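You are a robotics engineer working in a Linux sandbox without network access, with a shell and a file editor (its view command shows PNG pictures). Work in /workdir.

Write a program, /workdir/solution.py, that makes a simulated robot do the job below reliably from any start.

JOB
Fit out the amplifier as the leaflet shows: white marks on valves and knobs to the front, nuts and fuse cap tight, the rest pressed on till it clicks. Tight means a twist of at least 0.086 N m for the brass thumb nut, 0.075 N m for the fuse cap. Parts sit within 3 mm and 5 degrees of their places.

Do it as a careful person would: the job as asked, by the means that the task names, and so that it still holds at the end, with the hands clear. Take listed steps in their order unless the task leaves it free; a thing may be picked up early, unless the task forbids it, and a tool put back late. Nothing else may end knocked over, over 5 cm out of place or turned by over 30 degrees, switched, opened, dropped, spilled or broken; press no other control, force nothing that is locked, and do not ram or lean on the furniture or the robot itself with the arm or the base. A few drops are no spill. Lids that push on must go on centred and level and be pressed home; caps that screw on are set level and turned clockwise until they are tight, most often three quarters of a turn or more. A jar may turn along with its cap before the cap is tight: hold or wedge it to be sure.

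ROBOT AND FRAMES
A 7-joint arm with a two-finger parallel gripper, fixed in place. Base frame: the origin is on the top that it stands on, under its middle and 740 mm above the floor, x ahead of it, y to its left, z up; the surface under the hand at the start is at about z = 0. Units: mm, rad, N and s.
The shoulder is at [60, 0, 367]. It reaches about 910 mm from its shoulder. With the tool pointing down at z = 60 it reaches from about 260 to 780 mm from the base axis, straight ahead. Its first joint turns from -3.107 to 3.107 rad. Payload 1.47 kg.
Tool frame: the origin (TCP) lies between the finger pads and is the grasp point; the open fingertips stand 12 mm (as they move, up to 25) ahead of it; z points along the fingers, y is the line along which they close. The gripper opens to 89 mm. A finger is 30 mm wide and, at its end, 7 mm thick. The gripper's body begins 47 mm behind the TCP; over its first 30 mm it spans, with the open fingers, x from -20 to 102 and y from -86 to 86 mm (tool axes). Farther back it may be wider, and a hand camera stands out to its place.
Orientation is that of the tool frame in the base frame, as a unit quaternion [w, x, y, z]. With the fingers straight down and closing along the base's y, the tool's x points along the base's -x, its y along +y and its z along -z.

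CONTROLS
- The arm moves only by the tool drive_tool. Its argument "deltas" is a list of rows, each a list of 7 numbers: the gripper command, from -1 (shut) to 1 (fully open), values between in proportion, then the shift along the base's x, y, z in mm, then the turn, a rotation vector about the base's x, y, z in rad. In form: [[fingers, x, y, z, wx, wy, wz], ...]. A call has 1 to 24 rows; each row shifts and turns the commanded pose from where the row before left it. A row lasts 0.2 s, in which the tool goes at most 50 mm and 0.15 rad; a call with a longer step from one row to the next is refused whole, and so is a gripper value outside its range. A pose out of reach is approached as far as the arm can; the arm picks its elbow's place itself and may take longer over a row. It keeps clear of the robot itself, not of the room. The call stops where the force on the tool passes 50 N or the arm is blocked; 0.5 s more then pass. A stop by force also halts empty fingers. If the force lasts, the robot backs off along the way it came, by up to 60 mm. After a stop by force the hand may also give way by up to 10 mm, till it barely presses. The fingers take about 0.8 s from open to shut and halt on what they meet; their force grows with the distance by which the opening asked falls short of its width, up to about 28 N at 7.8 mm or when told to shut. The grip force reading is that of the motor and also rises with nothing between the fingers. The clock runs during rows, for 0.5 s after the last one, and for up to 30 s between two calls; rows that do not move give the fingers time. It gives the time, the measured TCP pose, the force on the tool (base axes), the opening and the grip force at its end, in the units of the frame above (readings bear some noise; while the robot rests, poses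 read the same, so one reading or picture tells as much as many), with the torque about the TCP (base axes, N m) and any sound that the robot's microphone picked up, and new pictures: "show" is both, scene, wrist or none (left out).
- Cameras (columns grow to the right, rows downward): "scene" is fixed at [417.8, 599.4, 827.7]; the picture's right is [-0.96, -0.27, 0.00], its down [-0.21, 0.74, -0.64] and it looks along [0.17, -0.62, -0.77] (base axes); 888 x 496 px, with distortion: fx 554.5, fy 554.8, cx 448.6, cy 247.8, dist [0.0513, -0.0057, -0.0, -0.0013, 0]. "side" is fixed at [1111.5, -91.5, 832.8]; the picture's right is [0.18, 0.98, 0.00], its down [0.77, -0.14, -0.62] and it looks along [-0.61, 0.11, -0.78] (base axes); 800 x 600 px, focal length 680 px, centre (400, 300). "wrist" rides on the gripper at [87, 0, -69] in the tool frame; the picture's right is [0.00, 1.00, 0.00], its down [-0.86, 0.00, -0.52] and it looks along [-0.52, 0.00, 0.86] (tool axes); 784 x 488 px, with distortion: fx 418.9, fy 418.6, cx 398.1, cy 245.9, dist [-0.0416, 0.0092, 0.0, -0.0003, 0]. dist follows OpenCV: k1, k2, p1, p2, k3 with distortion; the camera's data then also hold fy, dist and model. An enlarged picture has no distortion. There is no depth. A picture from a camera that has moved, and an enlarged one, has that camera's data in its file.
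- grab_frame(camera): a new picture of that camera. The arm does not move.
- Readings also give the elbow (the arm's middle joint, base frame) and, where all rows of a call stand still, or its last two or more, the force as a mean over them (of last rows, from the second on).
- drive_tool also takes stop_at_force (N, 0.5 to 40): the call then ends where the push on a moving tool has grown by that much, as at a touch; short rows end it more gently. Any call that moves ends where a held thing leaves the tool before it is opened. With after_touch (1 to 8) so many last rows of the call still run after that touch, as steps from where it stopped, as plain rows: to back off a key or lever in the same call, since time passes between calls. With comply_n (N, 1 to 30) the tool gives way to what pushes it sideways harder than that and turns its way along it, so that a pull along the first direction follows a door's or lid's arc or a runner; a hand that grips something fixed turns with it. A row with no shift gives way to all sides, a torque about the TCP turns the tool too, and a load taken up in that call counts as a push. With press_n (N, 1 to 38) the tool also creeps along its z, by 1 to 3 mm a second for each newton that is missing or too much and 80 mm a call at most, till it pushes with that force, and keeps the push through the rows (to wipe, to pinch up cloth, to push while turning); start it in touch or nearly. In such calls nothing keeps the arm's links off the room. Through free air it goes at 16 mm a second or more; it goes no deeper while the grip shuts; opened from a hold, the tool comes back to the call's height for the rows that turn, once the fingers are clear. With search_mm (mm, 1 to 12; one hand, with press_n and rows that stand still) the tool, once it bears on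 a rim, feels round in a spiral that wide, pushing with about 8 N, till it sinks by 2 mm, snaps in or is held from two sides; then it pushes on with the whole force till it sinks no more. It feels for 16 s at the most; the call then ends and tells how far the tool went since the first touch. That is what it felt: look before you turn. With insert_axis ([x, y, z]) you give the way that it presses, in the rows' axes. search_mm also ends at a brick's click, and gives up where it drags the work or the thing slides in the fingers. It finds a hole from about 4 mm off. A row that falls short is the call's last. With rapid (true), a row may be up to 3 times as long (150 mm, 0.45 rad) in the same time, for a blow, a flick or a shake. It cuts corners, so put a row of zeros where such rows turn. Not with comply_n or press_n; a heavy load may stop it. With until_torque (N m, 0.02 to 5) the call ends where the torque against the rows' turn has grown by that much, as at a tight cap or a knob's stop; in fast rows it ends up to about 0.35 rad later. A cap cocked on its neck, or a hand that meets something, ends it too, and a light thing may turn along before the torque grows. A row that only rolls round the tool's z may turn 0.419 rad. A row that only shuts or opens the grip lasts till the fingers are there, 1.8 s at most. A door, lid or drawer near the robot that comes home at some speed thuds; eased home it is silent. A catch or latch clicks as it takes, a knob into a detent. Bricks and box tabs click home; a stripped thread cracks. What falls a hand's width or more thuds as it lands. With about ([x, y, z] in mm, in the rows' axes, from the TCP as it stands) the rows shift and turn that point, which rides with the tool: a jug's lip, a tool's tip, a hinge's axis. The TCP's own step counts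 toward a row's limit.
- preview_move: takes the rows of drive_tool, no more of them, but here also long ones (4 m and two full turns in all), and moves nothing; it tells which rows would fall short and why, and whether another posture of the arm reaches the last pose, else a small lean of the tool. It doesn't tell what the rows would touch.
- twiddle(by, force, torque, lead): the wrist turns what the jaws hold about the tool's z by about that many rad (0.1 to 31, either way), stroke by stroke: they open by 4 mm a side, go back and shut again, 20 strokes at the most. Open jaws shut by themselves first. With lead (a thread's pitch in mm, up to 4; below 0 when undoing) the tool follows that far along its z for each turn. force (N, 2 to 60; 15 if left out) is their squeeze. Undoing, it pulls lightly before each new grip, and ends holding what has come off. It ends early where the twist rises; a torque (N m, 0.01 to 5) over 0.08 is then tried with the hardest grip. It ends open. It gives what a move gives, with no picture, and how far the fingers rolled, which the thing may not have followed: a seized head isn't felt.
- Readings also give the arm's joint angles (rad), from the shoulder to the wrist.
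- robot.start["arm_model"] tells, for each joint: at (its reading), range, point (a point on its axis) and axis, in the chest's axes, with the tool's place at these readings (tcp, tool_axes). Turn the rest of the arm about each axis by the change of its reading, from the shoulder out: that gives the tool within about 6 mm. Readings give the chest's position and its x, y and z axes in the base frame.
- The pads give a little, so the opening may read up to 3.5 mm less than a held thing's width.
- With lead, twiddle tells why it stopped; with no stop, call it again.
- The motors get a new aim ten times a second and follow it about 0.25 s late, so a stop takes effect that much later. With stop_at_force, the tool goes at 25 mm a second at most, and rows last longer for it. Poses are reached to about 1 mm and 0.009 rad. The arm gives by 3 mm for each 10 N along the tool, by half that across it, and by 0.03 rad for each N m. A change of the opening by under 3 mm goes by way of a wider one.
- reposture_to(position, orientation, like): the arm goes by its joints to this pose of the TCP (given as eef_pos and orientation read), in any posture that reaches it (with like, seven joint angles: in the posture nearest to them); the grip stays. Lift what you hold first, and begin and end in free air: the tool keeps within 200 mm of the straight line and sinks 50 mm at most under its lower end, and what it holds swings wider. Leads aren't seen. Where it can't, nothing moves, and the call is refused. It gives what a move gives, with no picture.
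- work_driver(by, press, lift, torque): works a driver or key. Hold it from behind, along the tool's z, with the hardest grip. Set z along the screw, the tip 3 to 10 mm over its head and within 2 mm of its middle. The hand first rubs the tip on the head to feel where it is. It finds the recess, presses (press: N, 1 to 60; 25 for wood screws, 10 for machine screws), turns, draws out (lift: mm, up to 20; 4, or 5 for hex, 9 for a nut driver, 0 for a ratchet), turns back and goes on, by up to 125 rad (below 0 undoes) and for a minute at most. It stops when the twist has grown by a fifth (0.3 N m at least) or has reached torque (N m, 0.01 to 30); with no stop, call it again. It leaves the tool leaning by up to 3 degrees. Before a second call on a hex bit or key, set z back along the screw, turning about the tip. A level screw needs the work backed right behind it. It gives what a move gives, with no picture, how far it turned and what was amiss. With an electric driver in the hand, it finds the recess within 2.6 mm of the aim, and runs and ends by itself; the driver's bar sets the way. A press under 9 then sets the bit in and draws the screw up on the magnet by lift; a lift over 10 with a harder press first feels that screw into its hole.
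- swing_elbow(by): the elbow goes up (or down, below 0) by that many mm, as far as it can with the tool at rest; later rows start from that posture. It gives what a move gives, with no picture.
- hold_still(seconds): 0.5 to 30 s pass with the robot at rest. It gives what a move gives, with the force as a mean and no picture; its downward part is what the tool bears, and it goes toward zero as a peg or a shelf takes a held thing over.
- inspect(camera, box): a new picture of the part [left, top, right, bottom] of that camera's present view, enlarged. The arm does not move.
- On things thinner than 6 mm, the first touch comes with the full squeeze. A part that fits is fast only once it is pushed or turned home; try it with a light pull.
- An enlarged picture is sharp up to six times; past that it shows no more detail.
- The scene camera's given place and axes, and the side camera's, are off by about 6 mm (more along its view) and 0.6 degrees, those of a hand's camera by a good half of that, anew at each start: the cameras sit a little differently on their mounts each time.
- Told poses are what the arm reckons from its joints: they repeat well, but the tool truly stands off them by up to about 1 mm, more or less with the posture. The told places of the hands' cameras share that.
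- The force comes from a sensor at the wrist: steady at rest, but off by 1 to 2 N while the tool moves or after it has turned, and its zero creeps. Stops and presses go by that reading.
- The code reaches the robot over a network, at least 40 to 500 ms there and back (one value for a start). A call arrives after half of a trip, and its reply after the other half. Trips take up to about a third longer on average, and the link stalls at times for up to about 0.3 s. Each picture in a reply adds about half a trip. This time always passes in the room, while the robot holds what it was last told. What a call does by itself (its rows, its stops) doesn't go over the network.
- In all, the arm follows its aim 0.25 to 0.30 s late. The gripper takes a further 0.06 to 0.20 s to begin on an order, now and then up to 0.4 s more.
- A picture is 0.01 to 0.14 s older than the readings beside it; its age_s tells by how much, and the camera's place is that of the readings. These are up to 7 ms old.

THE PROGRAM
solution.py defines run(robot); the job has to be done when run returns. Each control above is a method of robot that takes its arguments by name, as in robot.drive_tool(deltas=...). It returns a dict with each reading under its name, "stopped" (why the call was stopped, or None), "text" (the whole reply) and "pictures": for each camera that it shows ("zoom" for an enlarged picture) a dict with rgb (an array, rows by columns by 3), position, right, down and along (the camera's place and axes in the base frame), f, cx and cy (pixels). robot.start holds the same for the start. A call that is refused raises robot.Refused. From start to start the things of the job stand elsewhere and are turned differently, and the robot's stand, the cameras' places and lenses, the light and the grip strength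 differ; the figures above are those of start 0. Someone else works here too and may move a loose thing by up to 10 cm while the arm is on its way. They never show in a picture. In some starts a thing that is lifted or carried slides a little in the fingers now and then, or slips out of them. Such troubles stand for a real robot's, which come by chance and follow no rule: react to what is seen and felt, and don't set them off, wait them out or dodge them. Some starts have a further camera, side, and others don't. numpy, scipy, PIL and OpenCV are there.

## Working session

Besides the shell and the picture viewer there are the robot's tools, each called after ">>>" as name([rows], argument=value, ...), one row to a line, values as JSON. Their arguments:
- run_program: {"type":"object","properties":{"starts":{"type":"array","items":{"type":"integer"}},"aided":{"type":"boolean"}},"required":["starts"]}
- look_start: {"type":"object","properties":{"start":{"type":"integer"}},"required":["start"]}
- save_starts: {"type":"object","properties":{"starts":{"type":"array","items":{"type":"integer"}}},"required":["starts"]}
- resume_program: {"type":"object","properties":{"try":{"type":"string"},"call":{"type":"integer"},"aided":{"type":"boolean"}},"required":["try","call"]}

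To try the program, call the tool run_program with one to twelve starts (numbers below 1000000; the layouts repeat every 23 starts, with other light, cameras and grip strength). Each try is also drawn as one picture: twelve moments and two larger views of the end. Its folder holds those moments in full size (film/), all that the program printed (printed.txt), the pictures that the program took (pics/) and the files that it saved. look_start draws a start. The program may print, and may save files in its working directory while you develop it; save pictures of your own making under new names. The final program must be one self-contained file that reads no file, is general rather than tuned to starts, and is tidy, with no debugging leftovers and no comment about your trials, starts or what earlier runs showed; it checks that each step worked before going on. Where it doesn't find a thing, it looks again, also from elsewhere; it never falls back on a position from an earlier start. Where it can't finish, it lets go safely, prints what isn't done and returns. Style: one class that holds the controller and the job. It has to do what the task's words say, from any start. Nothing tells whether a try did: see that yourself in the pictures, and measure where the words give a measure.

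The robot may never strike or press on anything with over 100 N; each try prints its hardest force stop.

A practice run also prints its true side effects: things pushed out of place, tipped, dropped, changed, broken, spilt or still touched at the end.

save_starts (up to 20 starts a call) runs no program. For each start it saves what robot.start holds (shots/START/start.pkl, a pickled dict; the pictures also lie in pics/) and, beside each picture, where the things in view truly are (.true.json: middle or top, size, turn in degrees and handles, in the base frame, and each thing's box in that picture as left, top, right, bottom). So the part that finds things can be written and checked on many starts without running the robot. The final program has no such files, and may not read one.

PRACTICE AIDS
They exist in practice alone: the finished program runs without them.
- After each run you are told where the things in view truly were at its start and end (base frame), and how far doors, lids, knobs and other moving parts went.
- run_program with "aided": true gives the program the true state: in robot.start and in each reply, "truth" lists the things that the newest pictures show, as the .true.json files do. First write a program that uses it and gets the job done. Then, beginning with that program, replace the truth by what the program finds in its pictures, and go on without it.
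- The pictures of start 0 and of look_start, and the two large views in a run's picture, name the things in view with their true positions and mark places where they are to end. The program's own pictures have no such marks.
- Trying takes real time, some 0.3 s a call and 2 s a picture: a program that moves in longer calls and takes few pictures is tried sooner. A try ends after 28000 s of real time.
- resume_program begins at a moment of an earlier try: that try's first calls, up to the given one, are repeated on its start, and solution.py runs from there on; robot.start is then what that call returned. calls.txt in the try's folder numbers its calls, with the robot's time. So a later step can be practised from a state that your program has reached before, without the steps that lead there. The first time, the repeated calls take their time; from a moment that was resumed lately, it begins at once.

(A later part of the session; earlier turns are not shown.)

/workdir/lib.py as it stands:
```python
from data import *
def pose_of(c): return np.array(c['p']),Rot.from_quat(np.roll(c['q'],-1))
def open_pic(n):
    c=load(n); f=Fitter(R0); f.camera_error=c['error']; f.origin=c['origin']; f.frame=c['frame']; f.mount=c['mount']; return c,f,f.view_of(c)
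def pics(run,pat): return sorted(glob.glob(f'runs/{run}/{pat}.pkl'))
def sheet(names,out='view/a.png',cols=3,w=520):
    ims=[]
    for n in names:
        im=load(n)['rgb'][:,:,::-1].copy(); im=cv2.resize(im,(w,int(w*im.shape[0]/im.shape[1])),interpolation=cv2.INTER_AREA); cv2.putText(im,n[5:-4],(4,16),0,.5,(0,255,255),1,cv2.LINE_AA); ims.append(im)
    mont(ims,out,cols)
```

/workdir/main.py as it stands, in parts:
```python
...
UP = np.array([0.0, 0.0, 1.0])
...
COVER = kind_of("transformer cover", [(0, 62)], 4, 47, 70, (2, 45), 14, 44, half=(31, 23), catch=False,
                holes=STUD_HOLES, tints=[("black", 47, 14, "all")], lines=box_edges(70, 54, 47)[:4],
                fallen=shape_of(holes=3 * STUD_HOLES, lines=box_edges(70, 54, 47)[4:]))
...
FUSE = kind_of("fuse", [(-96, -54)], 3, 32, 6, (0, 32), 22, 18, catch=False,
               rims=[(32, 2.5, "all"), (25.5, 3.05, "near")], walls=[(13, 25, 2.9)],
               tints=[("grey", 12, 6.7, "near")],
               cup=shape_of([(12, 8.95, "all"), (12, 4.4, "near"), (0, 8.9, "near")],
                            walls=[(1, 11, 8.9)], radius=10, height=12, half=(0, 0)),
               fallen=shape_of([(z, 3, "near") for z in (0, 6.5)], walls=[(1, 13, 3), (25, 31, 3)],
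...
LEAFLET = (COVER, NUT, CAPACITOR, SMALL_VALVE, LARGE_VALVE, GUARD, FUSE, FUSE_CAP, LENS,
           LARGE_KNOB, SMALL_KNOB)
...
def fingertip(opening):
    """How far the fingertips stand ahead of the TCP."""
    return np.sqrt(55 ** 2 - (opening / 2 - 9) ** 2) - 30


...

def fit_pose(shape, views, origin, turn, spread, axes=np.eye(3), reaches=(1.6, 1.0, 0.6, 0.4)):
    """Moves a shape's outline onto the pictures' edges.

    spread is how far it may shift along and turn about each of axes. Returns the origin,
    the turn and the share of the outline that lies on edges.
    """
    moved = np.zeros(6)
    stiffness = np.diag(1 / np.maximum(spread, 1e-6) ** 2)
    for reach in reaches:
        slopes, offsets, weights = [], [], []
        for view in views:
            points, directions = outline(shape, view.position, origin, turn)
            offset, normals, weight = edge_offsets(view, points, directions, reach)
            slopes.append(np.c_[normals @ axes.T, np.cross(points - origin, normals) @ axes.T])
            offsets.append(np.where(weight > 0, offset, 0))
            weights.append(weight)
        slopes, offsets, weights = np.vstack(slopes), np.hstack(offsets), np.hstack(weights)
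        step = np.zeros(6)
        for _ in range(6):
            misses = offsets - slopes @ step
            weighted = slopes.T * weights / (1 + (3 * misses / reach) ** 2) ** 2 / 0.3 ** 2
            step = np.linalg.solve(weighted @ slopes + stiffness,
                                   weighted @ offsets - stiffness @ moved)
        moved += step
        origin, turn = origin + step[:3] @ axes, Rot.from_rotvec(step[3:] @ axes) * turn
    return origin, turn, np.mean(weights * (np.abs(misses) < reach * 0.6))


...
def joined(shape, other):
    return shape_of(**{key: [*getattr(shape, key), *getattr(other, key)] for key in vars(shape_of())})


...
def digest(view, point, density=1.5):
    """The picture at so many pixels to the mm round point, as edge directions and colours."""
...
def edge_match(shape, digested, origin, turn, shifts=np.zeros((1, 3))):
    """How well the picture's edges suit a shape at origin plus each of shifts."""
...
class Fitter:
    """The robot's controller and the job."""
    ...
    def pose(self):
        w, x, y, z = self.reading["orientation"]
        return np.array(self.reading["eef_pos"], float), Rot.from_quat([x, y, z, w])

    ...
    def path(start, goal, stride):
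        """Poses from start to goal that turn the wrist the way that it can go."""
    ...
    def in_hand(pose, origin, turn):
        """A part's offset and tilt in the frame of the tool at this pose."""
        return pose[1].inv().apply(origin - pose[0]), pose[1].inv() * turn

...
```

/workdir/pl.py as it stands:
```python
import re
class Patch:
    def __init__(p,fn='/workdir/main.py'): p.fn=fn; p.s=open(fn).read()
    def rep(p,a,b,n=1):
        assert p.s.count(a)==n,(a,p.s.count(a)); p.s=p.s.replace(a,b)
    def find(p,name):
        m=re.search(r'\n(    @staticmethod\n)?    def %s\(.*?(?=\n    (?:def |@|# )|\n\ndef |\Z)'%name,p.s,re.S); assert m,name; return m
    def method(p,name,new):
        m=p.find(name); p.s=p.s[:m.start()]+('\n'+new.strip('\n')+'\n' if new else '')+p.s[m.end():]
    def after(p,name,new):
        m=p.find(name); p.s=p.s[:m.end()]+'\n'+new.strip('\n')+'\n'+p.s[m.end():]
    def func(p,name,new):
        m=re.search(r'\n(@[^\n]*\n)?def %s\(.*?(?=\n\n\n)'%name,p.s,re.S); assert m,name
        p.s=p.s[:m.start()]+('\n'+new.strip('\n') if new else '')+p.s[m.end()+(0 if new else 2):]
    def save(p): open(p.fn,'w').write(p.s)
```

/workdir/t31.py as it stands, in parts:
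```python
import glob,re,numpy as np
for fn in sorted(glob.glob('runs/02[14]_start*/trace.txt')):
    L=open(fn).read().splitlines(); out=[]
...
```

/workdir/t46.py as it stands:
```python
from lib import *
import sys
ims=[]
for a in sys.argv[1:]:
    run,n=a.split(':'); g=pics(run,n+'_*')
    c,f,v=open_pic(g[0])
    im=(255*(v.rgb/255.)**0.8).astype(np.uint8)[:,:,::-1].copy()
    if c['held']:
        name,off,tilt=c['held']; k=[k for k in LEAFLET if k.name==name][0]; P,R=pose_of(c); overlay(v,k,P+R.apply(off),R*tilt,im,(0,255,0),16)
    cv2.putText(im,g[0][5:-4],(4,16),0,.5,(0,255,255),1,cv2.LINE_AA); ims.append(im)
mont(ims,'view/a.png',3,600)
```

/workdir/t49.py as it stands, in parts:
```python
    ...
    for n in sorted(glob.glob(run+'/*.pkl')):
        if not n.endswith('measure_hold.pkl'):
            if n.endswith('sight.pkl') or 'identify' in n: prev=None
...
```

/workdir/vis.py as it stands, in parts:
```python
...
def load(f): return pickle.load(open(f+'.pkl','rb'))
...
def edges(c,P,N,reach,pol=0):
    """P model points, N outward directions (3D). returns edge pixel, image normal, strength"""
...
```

View /workdir/view/a.png

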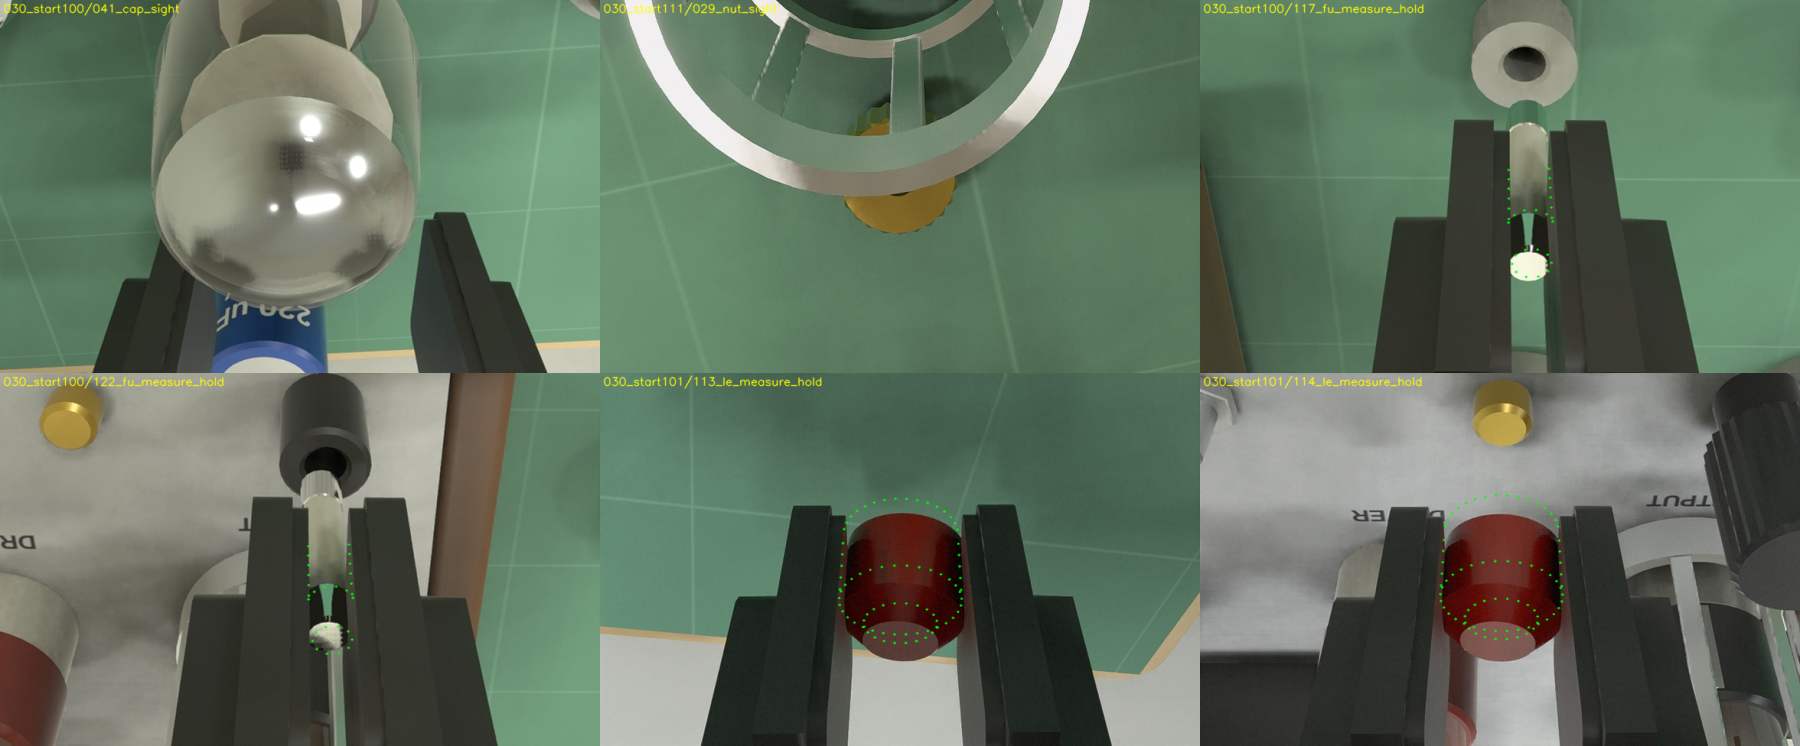

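```bash
cd /workdir; cp main.py src/main_v5c.py; cat > p3.py <<'E'
from pl import *
p=Patch()
p.rep('''def fit_pose(shape, views, origin, turn, spread, axes=np.eye(3), reaches=(1.6, 1.0, 0.6, 0.4)):
    """Moves a shape's outline onto the pictures' edges.

    spread is how far it may shift along and turn about each of axes. Returns the origin,
    the turn and the share of the outline that lies on edges.
    """
''','''def fit_pose(shape, views, origin, turn, spread, axes=np.eye(3), reaches=(1.6, 1.0, 0.6, 0.4),
             pivot=np.zeros(3)):
    """Moves a shape's outline onto the pictures' edges.

    spread is how far its point pivot may shift along and turn about each of axes. Returns the
    origin, the turn and the share of the outline that lies on edges.
    """
''')
p.rep('''        slopes, offsets, weights = [], [], []
''','''        slopes, offsets, weights, centre = [], [], [], origin + turn.apply(pivot)
''')
p.rep('np.cross(points - origin, normals)','np.cross(points - centre, normals)')
p.rep('''        origin, turn = origin + step[:3] @ axes, Rot.from_rotvec(step[3:] @ axes) * turn
''','''        turn = Rot.from_rotvec(step[3:] @ axes) * turn
        origin = centre + step[:3] @ axes - turn.apply(pivot)
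''')
p.save()
E
python3 p3.py; cat > t50.py <<'E'
from lib import *
import sys
def locate(kind,view,pose,offset,tilt,width,knocked,P):
    point,facing=pose
    origin,turn=point+facing.apply(offset),facing*tilt
    shape=joined(kind,kind.fallen) if kind is FUSE and P['full'] else kind
    closing=facing.apply([0,1,0]); axes=np.array([np.cross(closing,UP),closing,UP])
    digested,twist=digest(view,origin,3 if kind is FUSE else 1.5),0.005*(kind is COVER)
    pads=point+facing.apply([0,0,fingertip(width)-8]); shifts=np.outer(np.arange(-26,9.),UP)
    starts=[]
    for angle in np.arange(-4,5)*(0.06 if knocked else 0.03):
        swing=Rot.from_rotvec(angle*closing); start=pads+swing.apply(origin-pads),swing*turn
        scores=edge_match(shape,digested,*start,shifts)
        starts.append((scores.max()-0.2*abs(angle),start[0]+shifts[scores.argmax()],start[1]))
    def fit(o,t,x,z,a): return fit_pose(shape,[view],o,t,[x,0.4,z,0.004,a,twist],axes,pivot=t.inv().apply(pads-o))
    far=max((fit(*s[1:],P['fx'],3,0.03) for s in sorted(starts,key=lambda s:-s[0])[:3]),key=lambda f:f[2])
    near=fit(origin,turn,P['kx'] if knocked else P['nx'],P['nz'],P['na'])
    slid=far[2]>near[2]+P['adv'] and np.linalg.norm(far[0]-origin)>1.5
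    o,t,sh=far if slid else near
    return Fitter.in_hand(pose,o,t),slid,near[2],far[2]
def episodes():
    for run in sorted(glob.glob('runs/02[4-9]_start*')+glob.glob('runs/030*')):
        ep=[]; tr=open(run+'/trace.txt').read().split('\n') if os.path.exists(run+'/trace.txt') else []
        low=[int(l.split()[0]) for l in tr if l and ('lower' in l.split()[1] or 'press' in l.split()[1])]
        for n in sorted(glob.glob(run+'/*.pkl')):
            if n.endswith('measure_hold.pkl'): ep.append(n)
            elif ep: yield ep,low; ep=[]
P=dict(full=1,fx=.2,kx=.7,nx=.3,nz=.5,na=.02,adv=.12); P.update(eval('dict(%s)'%sys.argv[3]) if len(sys.argv)>3 else {})
out=[]
for j,(ep,low) in enumerate(episodes()):
    k=ep[0].split('_')[-3]
    if j%2!=int(sys.argv[1]) or k not in sys.argv[2].split(','): continue
    hold=None
    for i,n in enumerate(ep):
        c,f,v=open_pic(n)
        if not things(c): break
        kind=[q for q in LEAFLET if q.name==c['held'][0]][0]; pose=pose_of(c)
        if hold is None: hold=c['held'][1:]; c0=c['call']
        if (pose[1]*hold[1]).apply(UP)[2]<.9: break
        T=[t for t in things(c) if NAMES.get(t['name']) is kind]
        if not T: break
        knocked=any(c0<x<c['call'] for x in low); c0=c['call']; before=hold
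        hold,slid,a,b=locate(kind,v,pose,*hold,c['opening'],knocked,P)
        mid=lambda h:h[0]+h[1].apply(UP)*kind.height/2
        tr=min((pose[1].inv().apply(np.array(t['centre'])-pose[0]) for t in T),key=lambda x:np.linalg.norm(x-mid(hold)))
        t=T[0]; old=load(ep[i+1])['held'][1:] if i+1<len(ep) else None
        dz=62-f.origin[2]; tr=tr-pose[1].inv().apply(dz*UP)
        out.append(dict(n=n[5:-17],k=k,i=i,knocked=knocked,slid=slid,near=a,far=b,err=tr-mid(hold),step=hold[0]-before[0],old=None if old is None else tr-mid(old),tilt=min(t.get('tilt') or 0 for t in T),
             etilt=np.degrees(np.arccos(min(1,(pose[1]*hold[1]).apply(UP)[2])))))
pickle.dump(out,open('view/H%s.pkl'%sys.argv[1],'wb'))
E
cat > t51.py <<'E'
import pickle,numpy as np,sys
np.set_printoptions(precision=1,suppress=True,linewidth=200)
O=sum((pickle.load(open('view/H%d.pkl'%i,'rb')) for i in (0,1)),[]); O=[o for o in O if o['tilt']<90]
for k in dict.fromkeys(o['k'] for o in O):
    L=[o for o in O if o['k']==k]; E=np.array([o['err'] for o in L]); M=[o for o in L if o['old'] is not None]
    S=np.array([o['step'] for o in L if not o['slid']])
    print(k,len(L),'mean',E.mean(0).round(2).tolist(),'new sd',np.array([o['err'] for o in M]).std(0).round(2).tolist(),'old sd',np.array([o['old'] for o in M]).std(0).round(2).tolist(),'step sd',S.std(0).round(2).tolist(),'slid',sum(o['slid'] for o in L))
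for o in O:
    if o['slid'] or abs(o['err'][0])>2.2 or abs(o['err'][2])>2.4: print('  ',o['n'],o['i'],'K'*o['knocked'],'SLID'*o['slid'],'%.2f %.2f'%(o['near'],o['far']),'err',o['err'],'step',o['step'],'tilt %.0f/%.0f'%(o['etilt'],o['tilt']))
E
K=cov,nut,cap,sv,lv,gu,fu,fc,le,lk,sk; time (python3 t50.py 0 $K & python3 t50.py 1 $K; wait); python3 t51.py
```

```text
cov 100 mean [0.01, -0.08, -0.23] new sd [0.78, 0.66, 0.64] old sd [1.0, 0.69, 0.87] step sd [0.14, 0.27, 0.29] slid 4
nut 185 mean [0.15, -0.0, 0.03] new sd [0.69, 0.57, 0.44] old sd [0.71, 0.57, 0.44] step sd [0.12, 0.29, 0.34] slid 0
cap 241 mean [-0.22, -0.01, 0.16] new sd [0.54, 0.54, 0.39] old sd [0.6, 0.54, 0.36] step sd [0.36, 0.3, 0.29] slid 3
sv 188 mean [0.02, -0.02, 0.0] new sd [0.62, 0.57, 0.41] old sd [0.62, 0.58, 0.45] step sd [0.4, 0.3, 0.24] slid 0
lv 186 mean [0.01, -0.02, -0.13] new sd [0.72, 0.64, 0.73] old sd [0.6, 0.65, 0.51] step sd [0.32, 0.37, 0.29] slid 2
gu 201 mean [-0.39, -0.01, 0.45] new sd [0.62, 0.53, 0.4] old sd [0.56, 0.53, 0.41] step sd [0.36, 0.33, 0.4] slid 4
fu 88 mean [0.21, -0.06, 0.01] new sd [0.65, 0.72, 0.4] old sd [0.97, 0.72, 0.62] step sd [0.18, 0.26, 0.22] slid 0
le 76 mean [0.15, -0.05, -0.1] new sd [0.8, 0.7, 0.65] old sd [0.83, 0.69, 0.74] step sd [0.21, 0.25, 0.43] slid 3
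sk 91 mean [0.21, -0.05, -0.01] new sd [0.72, 0.59, 0.42] old sd [0.74, 0.6, 0.47] step sd [0.15, 0.25, 0.24] slid 0
fc 69 mean [0.2, -0.08, 0.02] new sd [0.63, 0.67, 0.36] old sd [0.76, 0.67, 0.47] step sd [0.11, 0.28, 0.31] slid 1
lk 85 mean [0.1, 0.02, 0.17] new sd [0.69, 0.66, 0.48] old sd [0.62, 0.68, 0.35] step sd [0.17, 0.32, 0.3] slid 2
real	0m46.474s
user	1m20.885s
sys	0m2.146s
Traceback (most recent call last):
  File "/workdir/t51.py", line 9, in <module>
    if o['slid'] or abs(o['err'][0])>2.2 or abs(o['err'][2])>2.4: print('  ',o['n'],o['i'],'K'*o['knocked'],'SLID'*o['slid'],'%.2f %.2f'%(o['near'],o['far']),'err',o['err'],'step',o['step'],'tilt %.0f/%.0f'%(o['etilt'],o['tilt']))
                                                                                                            ~~~~~~^~~~~~~~~~
TypeError: can't multiply sequence by non-int of type 'numpy.bool'
```

```bash
cd /workdir; sed -i "s/'SLID'\*o\['slid'\]/'SLID'*int(o['slid'])/" t51.py; python3 t51.py | tail -n +12
```

```text
   024_start12/038_cap 1  SLID 0.56 0.80 err [ 0.3  0.  -0.5] step [ 0.4 -0.1  3. ] tilt 0/0
   024_start12/111_le 0  SLID 0.43 0.74 err [0.1 0.5 0.3] step [-0.2 -0.2 -2.4] tilt 2/2
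   028_start3/034_cov 0   0.41 0.42 err [-2.3 -0.1  1.4] step [-0.2 -0.1  0. ] tilt 3/0
   030_start103/117_fc 0  SLID 0.47 0.74 err [ 1. -1.  0.] step [ 0.1  0.4 -1.9] tilt 0/1
   030_start110/091_gu 1  SLID 0.50 0.88 err [0.4 0.7 0.4] step [ 0.9 -0.2 -2.1] tilt 0/0
   024_start11/071_lv 0  SLID 0.31 0.59 err [ 1.   0.6 -1.4] step [ 4.2 -0.2  1.3] tilt 4/0
   024_start12/020_cov 2  SLID 0.24 0.64 err [ 0.9 -0.1 -0.3] step [-0.2  0.3  4. ] tilt 0/0
   024_start12/094_gu 1  SLID 0.32 0.82 err [0.1 0.  0.7] step [ 0.4 -0.2  3.6] tilt 0/0
   024_start21/120_lk 1  SLID 0.31 0.61 err [-1.2  1.5  2. ] step [-0.   0.8 -1.5] tilt 1/0
   024_start21/121_lk 2  SLID 0.39 0.78 err [-0.2  1.5  0.1] step [-0.2 -0.4  1.9] tilt 1/1
   028_start23/045_cap 0  SLID 0.36 0.51 err [-0.1 -0.4  0.5] step [ 3.1 -0.3 21.5] tilt 1/0
   028_start3/029_cov 0  SLID 0.41 0.64 err [-1.6  2.1  0.1] step [-5.8  0.2 -1.1] tilt 15/14
   029_start23/033_cov 0  SLID 0.00 0.31 err [-1.5  0.2 -3.4] step [3.3 0.  4.5] tilt 0/0
   029_start23/034_cov 1   0.25 0.21 err [-1.1  0.3 -4.4] step [ 0. -0. -0.] tilt 3/3
   029_start4/244_le 0  SLID 0.54 0.73 err [ 1.  -0.5 -0.4] step [-0.7  0.3 -1.4] tilt 1/2
   029_start5/133_le 0   0.71 0.72 err [ 2.4  0.  -1.8] step [0.  0.3 0.2] tilt 0/0
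   029_start5/134_le 1   0.70 0.74 err [ 2.6 -1.4 -1.9] step [ 0.1 -0.1  0.3] tilt 0/1
   029_start5/135_le 2   0.70 0.73 err [ 2.7 -1.6 -2.5] step [-0.   0.1  0. ] tilt 0/1
   029_start7/085_sv 0   0.75 0.78 err [-2.3  0.1  1.2] step [ 0.4 -0.2  0.4] tilt 1/0
   029_start7/086_sv 1   0.63 0.74 err [-2.2  0.3  1.4] step [ 0.1 -0.  -0.1] tilt 0/0
   029_start7/121_lv 0  SLID 0.48 0.61 err [ 5.8  0.2 -6.8] step [-9.9  0.7  0.8] tilt 3/0
   029_start7/122_lv 1   0.61 0.59 err [ 5.6 -0.  -6.3] step [0.7 0.7 0.5] tilt 1/0
   030_start102/090_gu 1  SLID 0.32 0.75 err [-0.   1.1  0.5] step [1.7 0.5 7.2] tilt 2/0
   030_start103/047_cap 0  SLID 0.61 0.80 err [-0.2  0.5  1. ] step [ 0.   0.1 -2.7] tilt 1/0
   030_start107/113_le 0  SLID 0.35 0.72 err [-0.1 -0.6  1. ] step [-0.5  0.2 -1.8] tilt 0/0
   030_start110/022_cov 1  SLID 0.24 0.85 err [ 0.9  0.7 -0.2] step [ 0.  -0.2  4.3] tilt 0/0
   030_start111/106_gu 1  SLID 0.39 0.56 err [-3.9 -1.   1.9] step [ 5.2  0.  -7.1] tilt 4/0
   030_start111/107_gu 2   0.50 0.49 err [-3.8 -0.6  2.2] step [-0.  -0.  -0.1] tilt 3/0
```

```bash
cd /workdir; sed -i 's/shifts=np.outer(np.arange(-26,9.),UP)/shifts=np.array(list(product(P["xs"],[0],range(-26,9))))@np.array([np.cross(closing,-facing.apply(UP)),closing,-facing.apply(UP)])/; s/adv=.12)/adv=.12,xs=[0],pen=0)/; s/starts.append((scores.max()-0.2\*abs(angle)/starts.append((scores.max()-P.get("ap",.2)*abs(angle)/; s/key=lambda f:f\[2\])$/key=lambda f:f[2]-P["pen"]*(f[1]*turn.inv()).magnitude())/' t50.py; K=cov,nut,cap,sv,lv,gu,fu,fc,le,lk,sk; for o in "pen=1" "pen=1,xs=[-1,0,1],fx=.3"; do echo "== $o"; (python3 t50.py 0 $K $o & python3 t50.py 1 $K $o; wait); python3 t51.py | grep -v "^  .*02[89]_start\(3\|23\|7\)/" | cut -c1-130; done; python3 - <<'E'
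import pickle,numpy as np
np.set_printoptions(precision=1,suppress=True)
for o in sum((pickle.load(open('/workdir/view/H%d.pkl'%i,'rb')) for i in (0,1)),[]):
    if o['n'].startswith(('030_start101/11','030_start103/040','030_start100/12')) : print(o['n'],o['knocked'],o['slid'],'%.2f %.2f'%(o['near'],o['far']),o['err'],o['step'])
E
```

```text
== pen=1
cov 100 mean [0.06, -0.08, -0.24] new sd [0.84, 0.67, 0.78] old sd [1.0, 0.69, 0.87] step sd [0.14, 0.26, 0.29] slid 5
nut 185 mean [0.15, -0.0, 0.03] new sd [0.69, 0.57, 0.44] old sd [0.71, 0.57, 0.44] step sd [0.12, 0.29, 0.34] slid 0
cap 241 mean [-0.2, -0.02, 0.24] new sd [0.55, 0.54, 0.37] old sd [0.6, 0.54, 0.36] step sd [0.36, 0.3, 0.29] slid 2
sv 188 mean [0.02, -0.02, 0.0] new sd [0.62, 0.57, 0.41] old sd [0.62, 0.58, 0.45] step sd [0.4, 0.3, 0.24] slid 0
lv 186 mean [-0.08, -0.03, -0.06] new sd [0.55, 0.64, 0.42] old sd [0.6, 0.65, 0.51] step sd [0.32, 0.37, 0.29] slid 2
gu 201 mean [-0.37, -0.0, 0.44] new sd [0.55, 0.53, 0.38] old sd [0.56, 0.53, 0.41] step sd [0.36, 0.33, 0.4] slid 4
fu 88 mean [0.19, -0.06, 0.18] new sd [0.68, 0.72, 1.37] old sd [0.97, 0.72, 0.62] step sd [0.18, 0.27, 0.22] slid 2
le 76 mean [0.13, -0.05, -0.08] new sd [0.81, 0.7, 0.68] old sd [0.83, 0.69, 0.74] step sd [0.21, 0.26, 0.42] slid 4
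sk 91 mean [0.21, -0.05, -0.01] new sd [0.72, 0.59, 0.42] old sd [0.74, 0.6, 0.47] step sd [0.15, 0.25, 0.24] slid 0
fc 69 mean [0.19, -0.08, 0.02] new sd [0.63, 0.67, 0.36] old sd [0.76, 0.67, 0.47] step sd [0.11, 0.28, 0.31] slid 1
lk 85 mean [0.1, 0.02, 0.17] new sd [0.69, 0.66, 0.48] old sd [0.62, 0.68, 0.35] step sd [0.17, 0.32, 0.3] slid 2
   024_start12/038_cap 1  SLID 0.56 0.80 err [ 0.6  0.  -0.8] step [ 0.1 -0.1  3.3] tilt 0/0
   024_start12/111_le 0  SLID 0.43 0.75 err [-0.3  0.5  0.7] step [ 0.2 -0.2 -2.8] tilt 2/2
   024_start12/112_le 1  SLID 0.59 0.79 err [ 0.8 -0.1 -0. ] step [-0.6 -0.2  1.5] tilt 2/2
   030_start103/117_fc 0  SLID 0.47 0.75 err [ 1. -1.  0.] step [ 0.1  0.4 -1.9] tilt 0/1
   030_start108/104_fu 0  SLID 0.59 0.75 err [-0.9 -0.4  7.5] step [ 0.7  0.6 -7. ] tilt 1/0
   030_start108/105_fu 1   0.74 0.85 err [-1.2  0.   6.9] step [ 0.1 -0.1 -0.2] tilt 2/0
   030_start108/106_fu 2  SLID 0.69 0.82 err [-0.9  0.2  0.5] step [-1.  -0.2  6.1] tilt 1/0
   030_start110/091_gu 1  SLID 0.50 0.88 err [0.5 0.7 0.4] step [ 0.8 -0.2 -2. ] tilt 0/0
   024_start11/071_lv 0  SLID 0.31 0.60 err [ 1.   0.6 -1.4] step [ 4.6 -0.2  1.3] tilt 5/0
   024_start12/020_cov 2  SLID 0.24 0.64 err [ 0.9 -0.1 -0.3] step [-0.2  0.3  4. ] tilt 0/0
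   024_start12/094_gu 1  SLID 0.32 0.83 err [0.1 0.  0.6] step [ 0.4 -0.2  3.7] tilt 0/0
   024_start21/120_lk 1  SLID 0.31 0.62 err [-1.2  1.5  2. ] step [-0.   0.8 -1.5] tilt 1/0
   024_start21/121_lk 2  SLID 0.38 0.78 err [-0.2  1.5  0.1] step [-0.2 -0.4  1.8] tilt 1/1
   029_start4/244_le 0  SLID 0.54 0.70 err [ 0.6 -0.4 -0.1] step [-0.2  0.3 -1.7] tilt 0/2
   029_start5/133_le 0   0.71 0.72 err [ 2.4  0.  -1.8] step [0.  0.3 0.2] tilt 0/0
   029_start5/134_le 1   0.70 0.73 err [ 2.6 -1.4 -1.9] step [ 0.1 -0.1  0.3] tilt 0/1
   029_start5/135_le 2   0.70 0.73 err [ 2.7 -1.6 -2.5] step [-0.   0.1  0. ] tilt 0/1
   030_start102/090_gu 1  SLID 0.32 0.70 err [-0.5  1.1  0.8] step [2.4 0.5 6.9] tilt 3/0
   030_start103/047_cap 0  SLID 0.61 0.87 err [0.3 0.6 0.6] step [-0.1  0.1 -2.2] tilt 0/0
   030_start107/113_le 0  SLID 0.35 0.68 err [-0.5 -0.6  1.4] step [-0.2  0.2 -2.3] tilt 0/0
   030_start110/022_cov 1  SLID 0.24 0.85 err [ 0.9  0.7 -0.2] step [ 0.1 -0.2  4.3] tilt 0/0
   030_start111/106_gu 1  SLID 0.39 0.75 err [-1.4 -0.5  0.8] step [ 1.1 -0.4 -6.1] tilt 2/0
== pen=1,xs=[-1,0,1],fx=.3
cov 100 mean [0.02, -0.08, -0.24] new sd [0.84, 0.65, 0.85] old sd [1.0, 0.69, 0.87] step sd [0.14, 0.26, 0.29] slid 4
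nut 185 mean [0.15, -0.0, 0.03] new sd [0.69, 0.57, 0.44] old sd [0.71, 0.57, 0.44] step sd [0.12, 0.29, 0.34] slid 0
cap 241 mean [-0.22, -0.01, 0.14] new sd [0.56, 0.54, 0.38] old sd [0.6, 0.54, 0.36] step sd [0.35, 0.3, 0.29] slid 5
sv 188 mean [0.01, -0.02, 0.01] new sd [0.62, 0.57, 0.41] old sd [0.62, 0.58, 0.45] step sd [0.4, 0.3, 0.24] slid 1
lv 186 mean [-0.08, -0.03, -0.05] new sd [0.55, 0.64, 0.42] old sd [0.6, 0.65, 0.51] step sd [0.32, 0.37, 0.29] slid 2
gu 201 mean [-0.37, -0.0, 0.44] new sd [0.53, 0.53, 0.38] old sd [0.56, 0.53, 0.41] step sd [0.36, 0.33, 0.4] slid 6
fu 88 mean [0.21, -0.06, 0.01] new sd [0.65, 0.72, 0.4] old sd [0.97, 0.72, 0.62] step sd [0.18, 0.26, 0.22] slid 0
le 76 mean [0.27, -0.05, -0.25] new sd [0.92, 0.7, 0.81] old sd [0.83, 0.69, 0.74] step sd [0.22, 0.26, 0.43] slid 3
sk 91 mean [0.21, -0.05, -0.01] new sd [0.72, 0.59, 0.42] old sd [0.74, 0.6, 0.47] step sd [0.15, 0.25, 0.24] slid 0
fc 69 mean [0.25, -0.08, -0.03] new sd [0.74, 0.67, 0.36] old sd [0.76, 0.67, 0.47] step sd [0.1, 0.29, 0.31] slid 1
lk 85 mean [0.16, 0.02, 0.12] new sd [0.7, 0.65, 0.48] old sd [0.62, 0.68, 0.35] step sd [0.17, 0.32, 0.3] slid 2
   024_start12/038_cap 1  SLID 0.56 0.77 err [ 1.   0.  -1.2] step [-0.2 -0.   3.7] tilt 1/0
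   024_start12/111_le 0  SLID 0.43 0.73 err [ 0.7  0.5 -0.3] step [-0.8 -0.3 -1.8] tilt 1/2
   024_start12/112_le 1  SLID 0.56 0.68 err [ 2.7 -0.1 -2.7] step [-1.1 -0.2  3. ] tilt 1/2
   024_start12/113_le 2   0.63 0.68 err [ 2.1  0.3 -2.9] step [-0.2  0.4 -0.3] tilt 1/2
   024_start12/114_le 3 K  0.66 0.67 err [ 2.3  0.1 -2.9] step [ 0.1 -0.1 -0. ] tilt 0/3
   030_start103/117_fc 0  SLID 0.47 0.65 err [ 1.9 -1.1 -0.8] step [-1.   0.4 -1.1] tilt 0/1
   030_start110/091_gu 1  SLID 0.50 0.87 err [0.7 0.7 0.2] step [ 0.7 -0.2 -1.9] tilt 0/0
   024_start11/071_lv 0  SLID 0.31 0.62 err [ 0.   0.6 -0.1] step [ 4.6 -0.2  0.1] tilt 4/0
   024_start12/020_cov 2  SLID 0.24 0.63 err [ 1.  -0.1 -0.3] step [-0.3  0.3  4. ] tilt 0/0
   024_start12/094_gu 1  SLID 0.32 0.82 err [-0.   0.   0.8] step [ 0.5 -0.2  3.6] tilt 0/0
   024_start15/045_cap 2  SLID 0.72 0.89 err [-0.7 -0.8  0.2] step [2.  0.2 0.4] tilt 1/0
   024_start21/120_lk 1  SLID 0.31 0.79 err [-0.2  1.3  1.1] step [-1.1  1.  -0.7] tilt 0/0
   024_start21/121_lk 2  SLID 0.34 0.51 err [ 1.7  1.3 -1.4] step [-1.2 -0.4  2.5] tilt 0/1
   024_start21/122_lk 3 K  0.55 0.66 err [ 2.6  1.  -1.2] step [-0.1 -0.2 -0.2] tilt 1/0
   029_start5/133_le 0   0.71 0.74 err [ 2.4  0.  -1.8] step [0.  0.3 0.2] tilt 0/0
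   029_start5/134_le 1   0.70 0.66 err [ 2.6 -1.4 -1.9] step [ 0.1 -0.1  0.3] tilt 0/1
   029_start5/135_le 2   0.70 0.71 err [ 2.7 -1.6 -2.5] step [-0.   0.1  0. ] tilt 0/1
   030_start102/090_gu 1  SLID 0.32 0.75 err [0.2 1.1 0.4] step [1.4 0.5 7.3] tilt 2/0
   030_start103/047_cap 0  SLID 0.61 0.88 err [0.7 0.6 0.3] step [-0.4  0.1 -1.9] tilt 0/0
   030_start107/113_le 0  SLID 0.35 0.73 err [ 0.5 -0.6  0.4] step [-1.1  0.2 -1.2] tilt 0/0
   030_start109/047_cap 2  SLID 0.71 0.88 err [-0.6 -0.9  0.5] step [1.7 0.1 0. ] tilt 2/0
   030_start110/022_cov 1  SLID 0.24 0.85 err [ 0.9  0.7 -0.2] step [ 0.  -0.2  4.3] tilt 0/0
   030_start110/096_gu 0  SLID 0.55 0.71 err [0.3 1.1 0.8] step [ 1.  -0.6 -1.2] tilt 0/0
   030_start110/110_gu 0  SLID 0.66 0.91 err [0.7 0.3 1. ] step [ 1.5 -0.5 -1. ] tilt 0/0
   030_start111/106_gu 1  SLID 0.39 0.85 err [-0.9 -0.5  0.5] step [ 0.5 -0.4 -5.8] tilt 1/0
030_start100/120_fu False False 0.72 0.66 [0.5 0.8 0.5] [-0.4  0.1 -0.4]
030_start100/121_fu False False 0.71 0.60 [-0.  -0.1  0. ] [ 0.  -0.2  0.1]
030_start100/122_fu False False 0.74 0.64 [-0.6 -0.6  0.2] [0.2 0.1 0.2]
030_start100/123_fu True False 0.54 0.62 [-0.3  0.1  0.3] [ 0.  -0.2 -0. ]
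```

```bash
cd /workdir; sed -i 's/^            elif ep: yield ep,low; ep=\[\]/            elif ep: yield ep,low; ep=[]\n        if ep: yield ep,low/' t50.py; K=fu,le; for o in "pen=1,adv=.17" "pen=1,adv=.17,full=0"; do echo "== $o"; (python3 t50.py 0 $K $o & python3 t50.py 1 $K $o; wait); python3 t51.py | cut -c1-130; python3 - <<'E'
import pickle,numpy as np
np.set_printoptions(precision=2,suppress=True)
O=sum((pickle.load(open('/workdir/view/H%d.pkl'%i,'rb')) for i in (0,1)),[])
F=[o for o in O if o['k']=='fu']; print('fuse adv',np.sort([o['far']-o['near'] for o in F])[-8:],'near',np.percentile([o['near'] for o in F],[0,10,50]),'etilt',np.percentile([o['etilt']-o['tilt'] for o in F],[10,50,90,100]))
for o in O:
    if o['n'].startswith(('030_start101/11')) and o['i']<5: print(o['n'],o['knocked'],o['slid'],'%.2f %.2f'%(o['near'],o['far']),o['err'],o['step'])
E
done
```

```text
== pen=1,adv=.17
fu 88 mean [0.21, -0.06, 0.01] new sd [0.65, 0.72, 0.4] old sd [0.97, 0.72, 0.62] step sd [0.18, 0.26, 0.22] slid 0
le 87 mean [0.14, -0.09, -0.04] new sd [0.76, 0.71, 0.65] old sd [1.0, 0.72, 0.82] step sd [0.21, 0.25, 0.42] slid 4
   024_start12/111_le 0  SLID 0.43 0.75 err [-0.3  0.5  0.7] step [ 0.2 -0.2 -2.8] tilt 2/2
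   024_start12/112_le 1  SLID 0.59 0.79 err [ 0.8 -0.1 -0. ] step [-0.6 -0.2  1.5] tilt 2/2
   030_start101/113_le 0  SLID 0.40 0.61 err [-0.1  0.1  0.2] step [-0.   0.3 -3.3] tilt 0/3
   030_start107/113_le 0  SLID 0.35 0.68 err [-0.5 -0.6  1.4] step [-0.2  0.2 -2.3] tilt 0/0
   029_start5/133_le 0   0.71 0.72 err [ 2.4  0.  -1.8] step [0.  0.3 0.2] tilt 0/0
   029_start5/134_le 1   0.70 0.73 err [ 2.6 -1.4 -1.9] step [ 0.1 -0.1  0.3] tilt 0/1
   029_start5/135_le 2   0.70 0.73 err [ 2.7 -1.6 -2.5] step [-0.   0.1  0. ] tilt 0/1
fuse adv [0.09 0.09 0.1  0.1  0.1  0.16 0.2  0.33] near [0.5  0.66 0.83] etilt [-0.87  0.08  0.46  0.75]
030_start101/113_le False True 0.40 0.61 [-0.12  0.08  0.15] [-0.01  0.26 -3.32]
030_start101/114_le False False 0.69 0.74 [ 0.43 -1.4   0.63] [-0.22 -0.19 -0.44]
030_start101/115_le False False 0.64 0.75 [-0.69 -1.3   0.2 ] [-0.01  0.08 -0.14]
030_start101/116_le True False 0.76 0.77 [ 0.16 -0.63 -0.39] [ 0.19 -0.24  0.15]
030_start101/117_le True False 0.63 0.82 [ 0.36 -1.43 -0.29] [0.06 0.25 0.13]
== pen=1,adv=.17,full=0
fu 88 mean [0.11, -0.11, 0.02] new sd [0.71, 0.7, 0.4] old sd [0.97, 0.72, 0.62] step sd [0.09, 0.2, 0.23] slid 3
le 87 mean [0.14, -0.09, -0.04] new sd [0.76, 0.71, 0.65] old sd [1.0, 0.72, 0.82] step sd [0.21, 0.25, 0.42] slid 4
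   024_start12/111_le 0  SLID 0.43 0.75 err [-0.3  0.5  0.7] step [ 0.2 -0.2 -2.8] tilt 2/2
   024_start12/112_le 1  SLID 0.59 0.79 err [ 0.8 -0.1 -0. ] step [-0.6 -0.2  1.5] tilt 2/2
   024_start15/101_fu 3 K SLID 0.68 0.87 err [-1.6 -0.3  0.2] step [ 3.6 -0.3 -0.4] tilt 3/4
   030_start100/122_fu 2  SLID 0.50 0.85 err [-2.3 -0.6 -0.5] step [3.7 0.1 0.8] tilt 7/0
   030_start101/113_le 0  SLID 0.40 0.61 err [-0.1  0.1  0.2] step [-0.   0.3 -3.3] tilt 0/3
   030_start107/113_le 0  SLID 0.35 0.68 err [-0.5 -0.6  1.4] step [-0.2  0.2 -2.3] tilt 0/0
   029_start5/133_le 0   0.71 0.72 err [ 2.4  0.  -1.8] step [0.  0.3 0.2] tilt 0/0
   029_start5/134_le 1   0.70 0.73 err [ 2.6 -1.4 -1.9] step [ 0.1 -0.1  0.3] tilt 0/1
   029_start5/135_le 2   0.70 0.73 err [ 2.7 -1.6 -2.5] step [-0.   0.1  0. ] tilt 0/1
   030_start102/106_fu 2  SLID 0.51 0.69 err [-0.5  0.4  0.3] step [1.8 0.4 0.5] tilt 3/0
fuse adv [0.11 0.13 0.14 0.14 0.16 0.18 0.19 0.36] near [0.5  0.63 0.78] etilt [-0.93  0.06  0.31  6.96]
030_start101/113_le False True 0.40 0.61 [-0.12  0.08  0.15] [-0.01  0.26 -3.32]
030_start101/114_le False False 0.69 0.74 [ 0.43 -1.4   0.63] [-0.22 -0.19 -0.44]
030_start101/115_le False False 0.64 0.75 [-0.69 -1.3   0.2 ] [-0.01  0.08 -0.14]
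030_start101/116_le True False 0.76 0.77 [ 0.16 -0.63 -0.39] [ 0.19 -0.24  0.15]
030_start101/117_le True False 0.63 0.82 [ 0.36 -1.43 -0.29] [0.06 0.25 0.13]
```

```bash
cd /workdir; awk '/== capacitor/{p=1} /== small valve/{p=0} p' runs/030_start103/log.txt | grep -v "##" | sed -e 's/  */ /g' | cut -c1-190 | sed -n 8,30p; python3 t46.py 030_start103:052 030_start103:054 030_start103:055 030_start103:056 030_start103:057 030_start103:058;  awk '$1>=400 && $1<=412' runs/030_start103/trace.txt | sed -e 's/  */ /g' -e 's/ el \[.*q \[[^]]*\]//' | cut -c1-250
```

```text
[349 t529] shift cap [266.18 41.34 -26. ] yaw 30 lean 0 -> -0 to [ 336. -100. -50.] lying False drop 0 cost 51 off [ 9. -0. 51.67]
 hold [ 7.95 0.3 51.43] tilt [-104.69 0.49 -0.47] op 29.5 fit [ 0. 0.7 0.8 -0.31 0.01 0.48] true-est [-0.34 -0.29 -1.23] yaw -3.0
 # 369 t 575.8 out of reach, approached as far as the arm can: row 1
 hold [ 7.91 0.3 51.26] tilt [-104.69 0.34 -0.59] op 29.5 fit [ 0. 0.77 0.83 -0.18 0.02 0.39] true-est [-0.76 -0.23 -1.31] yaw -3.8
 hold [ 7.7 0.68 51.14] tilt [-104.69 0.17 -0.67] op 29.2 fit [ 0. 0.8 0.83 -0.12 0.01 0.24] true-est [-1.12 -0.28 -1. ] yaw -3.4
 lower 0.3 xy [ 0.17 -0.48] [-0.4, 0.0, 0.6]
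 # 379 t 588.5 out of reach, approached as far as the arm can: row 1
 # 382 t 593.4 out of reach, approached as far as the arm can: row 1
 grasp [275.05 88.34 -50. ] turn 0.0 yaw 175 lean 14 cost 29
 hold [-9.9 0.04 39.86] tilt [ 40.05 -15.38 -0.1 ] op 29.9 fit [ 0. 0.63 0.88 -0.77 0.02 1.91] true-est [ 1.54 0.58 -2.48] yaw 0.0
 hold [-10.78 -0.14 39.6 ] tilt [ 40.04 -15.43 -0.12] op 29.9 fit [ 0. 0.66 0.88 -1.69 -0.16 1.03] true-est [ 2.86 -0.7 -0.69] yaw 0.1
 hold [-10.94 -0.13 39.46] tilt [ 40.04 -15.33 -0.11] op 29.9 fit [ 0. 0.68 0.89 -2. -0.07 1.39] true-est [ 1.91 -0.8 -1.29] yaw 0.1
 lower 8.5 xy [-0.62 -0.23] [0.0, -0.7, -0.1]
 hold [-8.67 0.04 38.41] tilt [ 40.06 -14.23 -0.06] op 29.9 fit [ 1. 0.66 0.87 -2.07 -0.05 1.49] true-est [ 0.53 -0.65 -0.01] yaw 0.1
 lower 6.2 xy [ 0.08 -0.22] [-1.6, -1.7, -2.6]
 # 407 t 633.5 the tool went since the first touch: [-1.9, -0.1, -4.4]
 # 407 t 633.5 heard: snap
 # 407 t 633.5 stopped in row 2: it sank and bears again, or is held from two sides; the commanded pose is now the measured one
 pressed [0.3 0.05 1.18] [0.1, -0.5, -0.2]
[410 t637] UNSEATED (0.80 5) ([519.0, -123.0, 87.0], 4.0)
[413 t642] seat (0.75 3) ([519.0, -123.0, 87.0], 4.0)
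[413 t642] == capacitor [90. 62. 0.]
 grasp [335.46 -99.8 -50. ] turn -30.2 yaw 45 lean 0 cost 2
401 hover t 619.7 n 4 g -1.00 [ 0.81 0.11 -18.4 -0. 0. -0. ] {'stop_at_force': 4} p [520.7, -123.7, 117.2] F [0.0, -0.2, -0.3] M [0.01, 0.0, 0.0] op 29.9 27.9 []
403 insert/align t 621.1 n 1 g -1.00 [ 0.11 0.12 -2.28 -0. 0. -0. ] {} p [521.0, -123.7, 114.8] F [0.0, -0.3, 0.2] M [0.02, 0.01, 0.0] op 29.9 27.7 []
404 insert/lower t 623.1 n 12 g -1.00 [ -0.13 0.02 -17.23 0. -0. -0. ] {'stop_at_force': 4} p [520.2, -123.7, 110.2] F [0.0, -0.7, -0.1] M [0.01, 0.09, 0.02] op 29.9 28.3 ["stopped in row 6: the force on the tool changed by as much as was asked; the 
406 insert/lower t 625.5 n 11 g -1.00 [ -0.42 -0.64 -15.75 -0.01 0.01 -0. ] {'stop_at_force': 9} p [519.5, -124.9, 106.3] F [-1.6, -1.7, -2.6] M [-0.08, 0.03, 0.0] op 29.9 28.0 ["stopped in row 6: the force on the tool changed by as much as was asked
407 insert t 633.5 n 2 g -1.00 [0. 0. 0. 0. 0. 0.] {'press_n': 10, 'search_mm': 4, 'insert_axis': [0, 0, -1]} p [517.7, -124.9, 101.2] F [0.1, -0.5, -0.2] M [-0.03, -0.01, 0.0] op 29.9 28.2 ['the tool went since the first touch: [-1.9, -0.1, -4.4]', 
408 press_on/release t 635.3 n 1 g -0.15 [0. 0. 0. 0. 0. 0.] {} p [517.7, -124.9, 101.1] F [0.2, 0.0, -0.1] M [0.01, 0.03, 0.0] op 37.4 0.1 []
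409 press_on t 637.3 n 6 g -0.15 [ 0. 0. 46. 0. 0. 0.] {} p [517.6, -124.9, 147.1] F [-0.2, 0.2, 0.1] M [-0.03, -0.02, -0.01] op 37.4 0.0 []
411 travel t 639.4 n 1 g 1.00 [ 0. 0. 7.38 0. 0. -0. ] {} p [518.0, -124.8, 154.8] F [-0.2, -0.1, 0.1] M [0.0, -0.02, 0.0] op 88.6 0.0 []
412 travel t 642.0 n 9 g 1.00 [17.07 -2.81 27.74 -0.02 0.19 -1.04] {} p [534.5, -127.9, 182.8] F [-0.4, 0.0, -0.4] M [0.0, -0.05, 0.0] op 88.6 0.1 []
```

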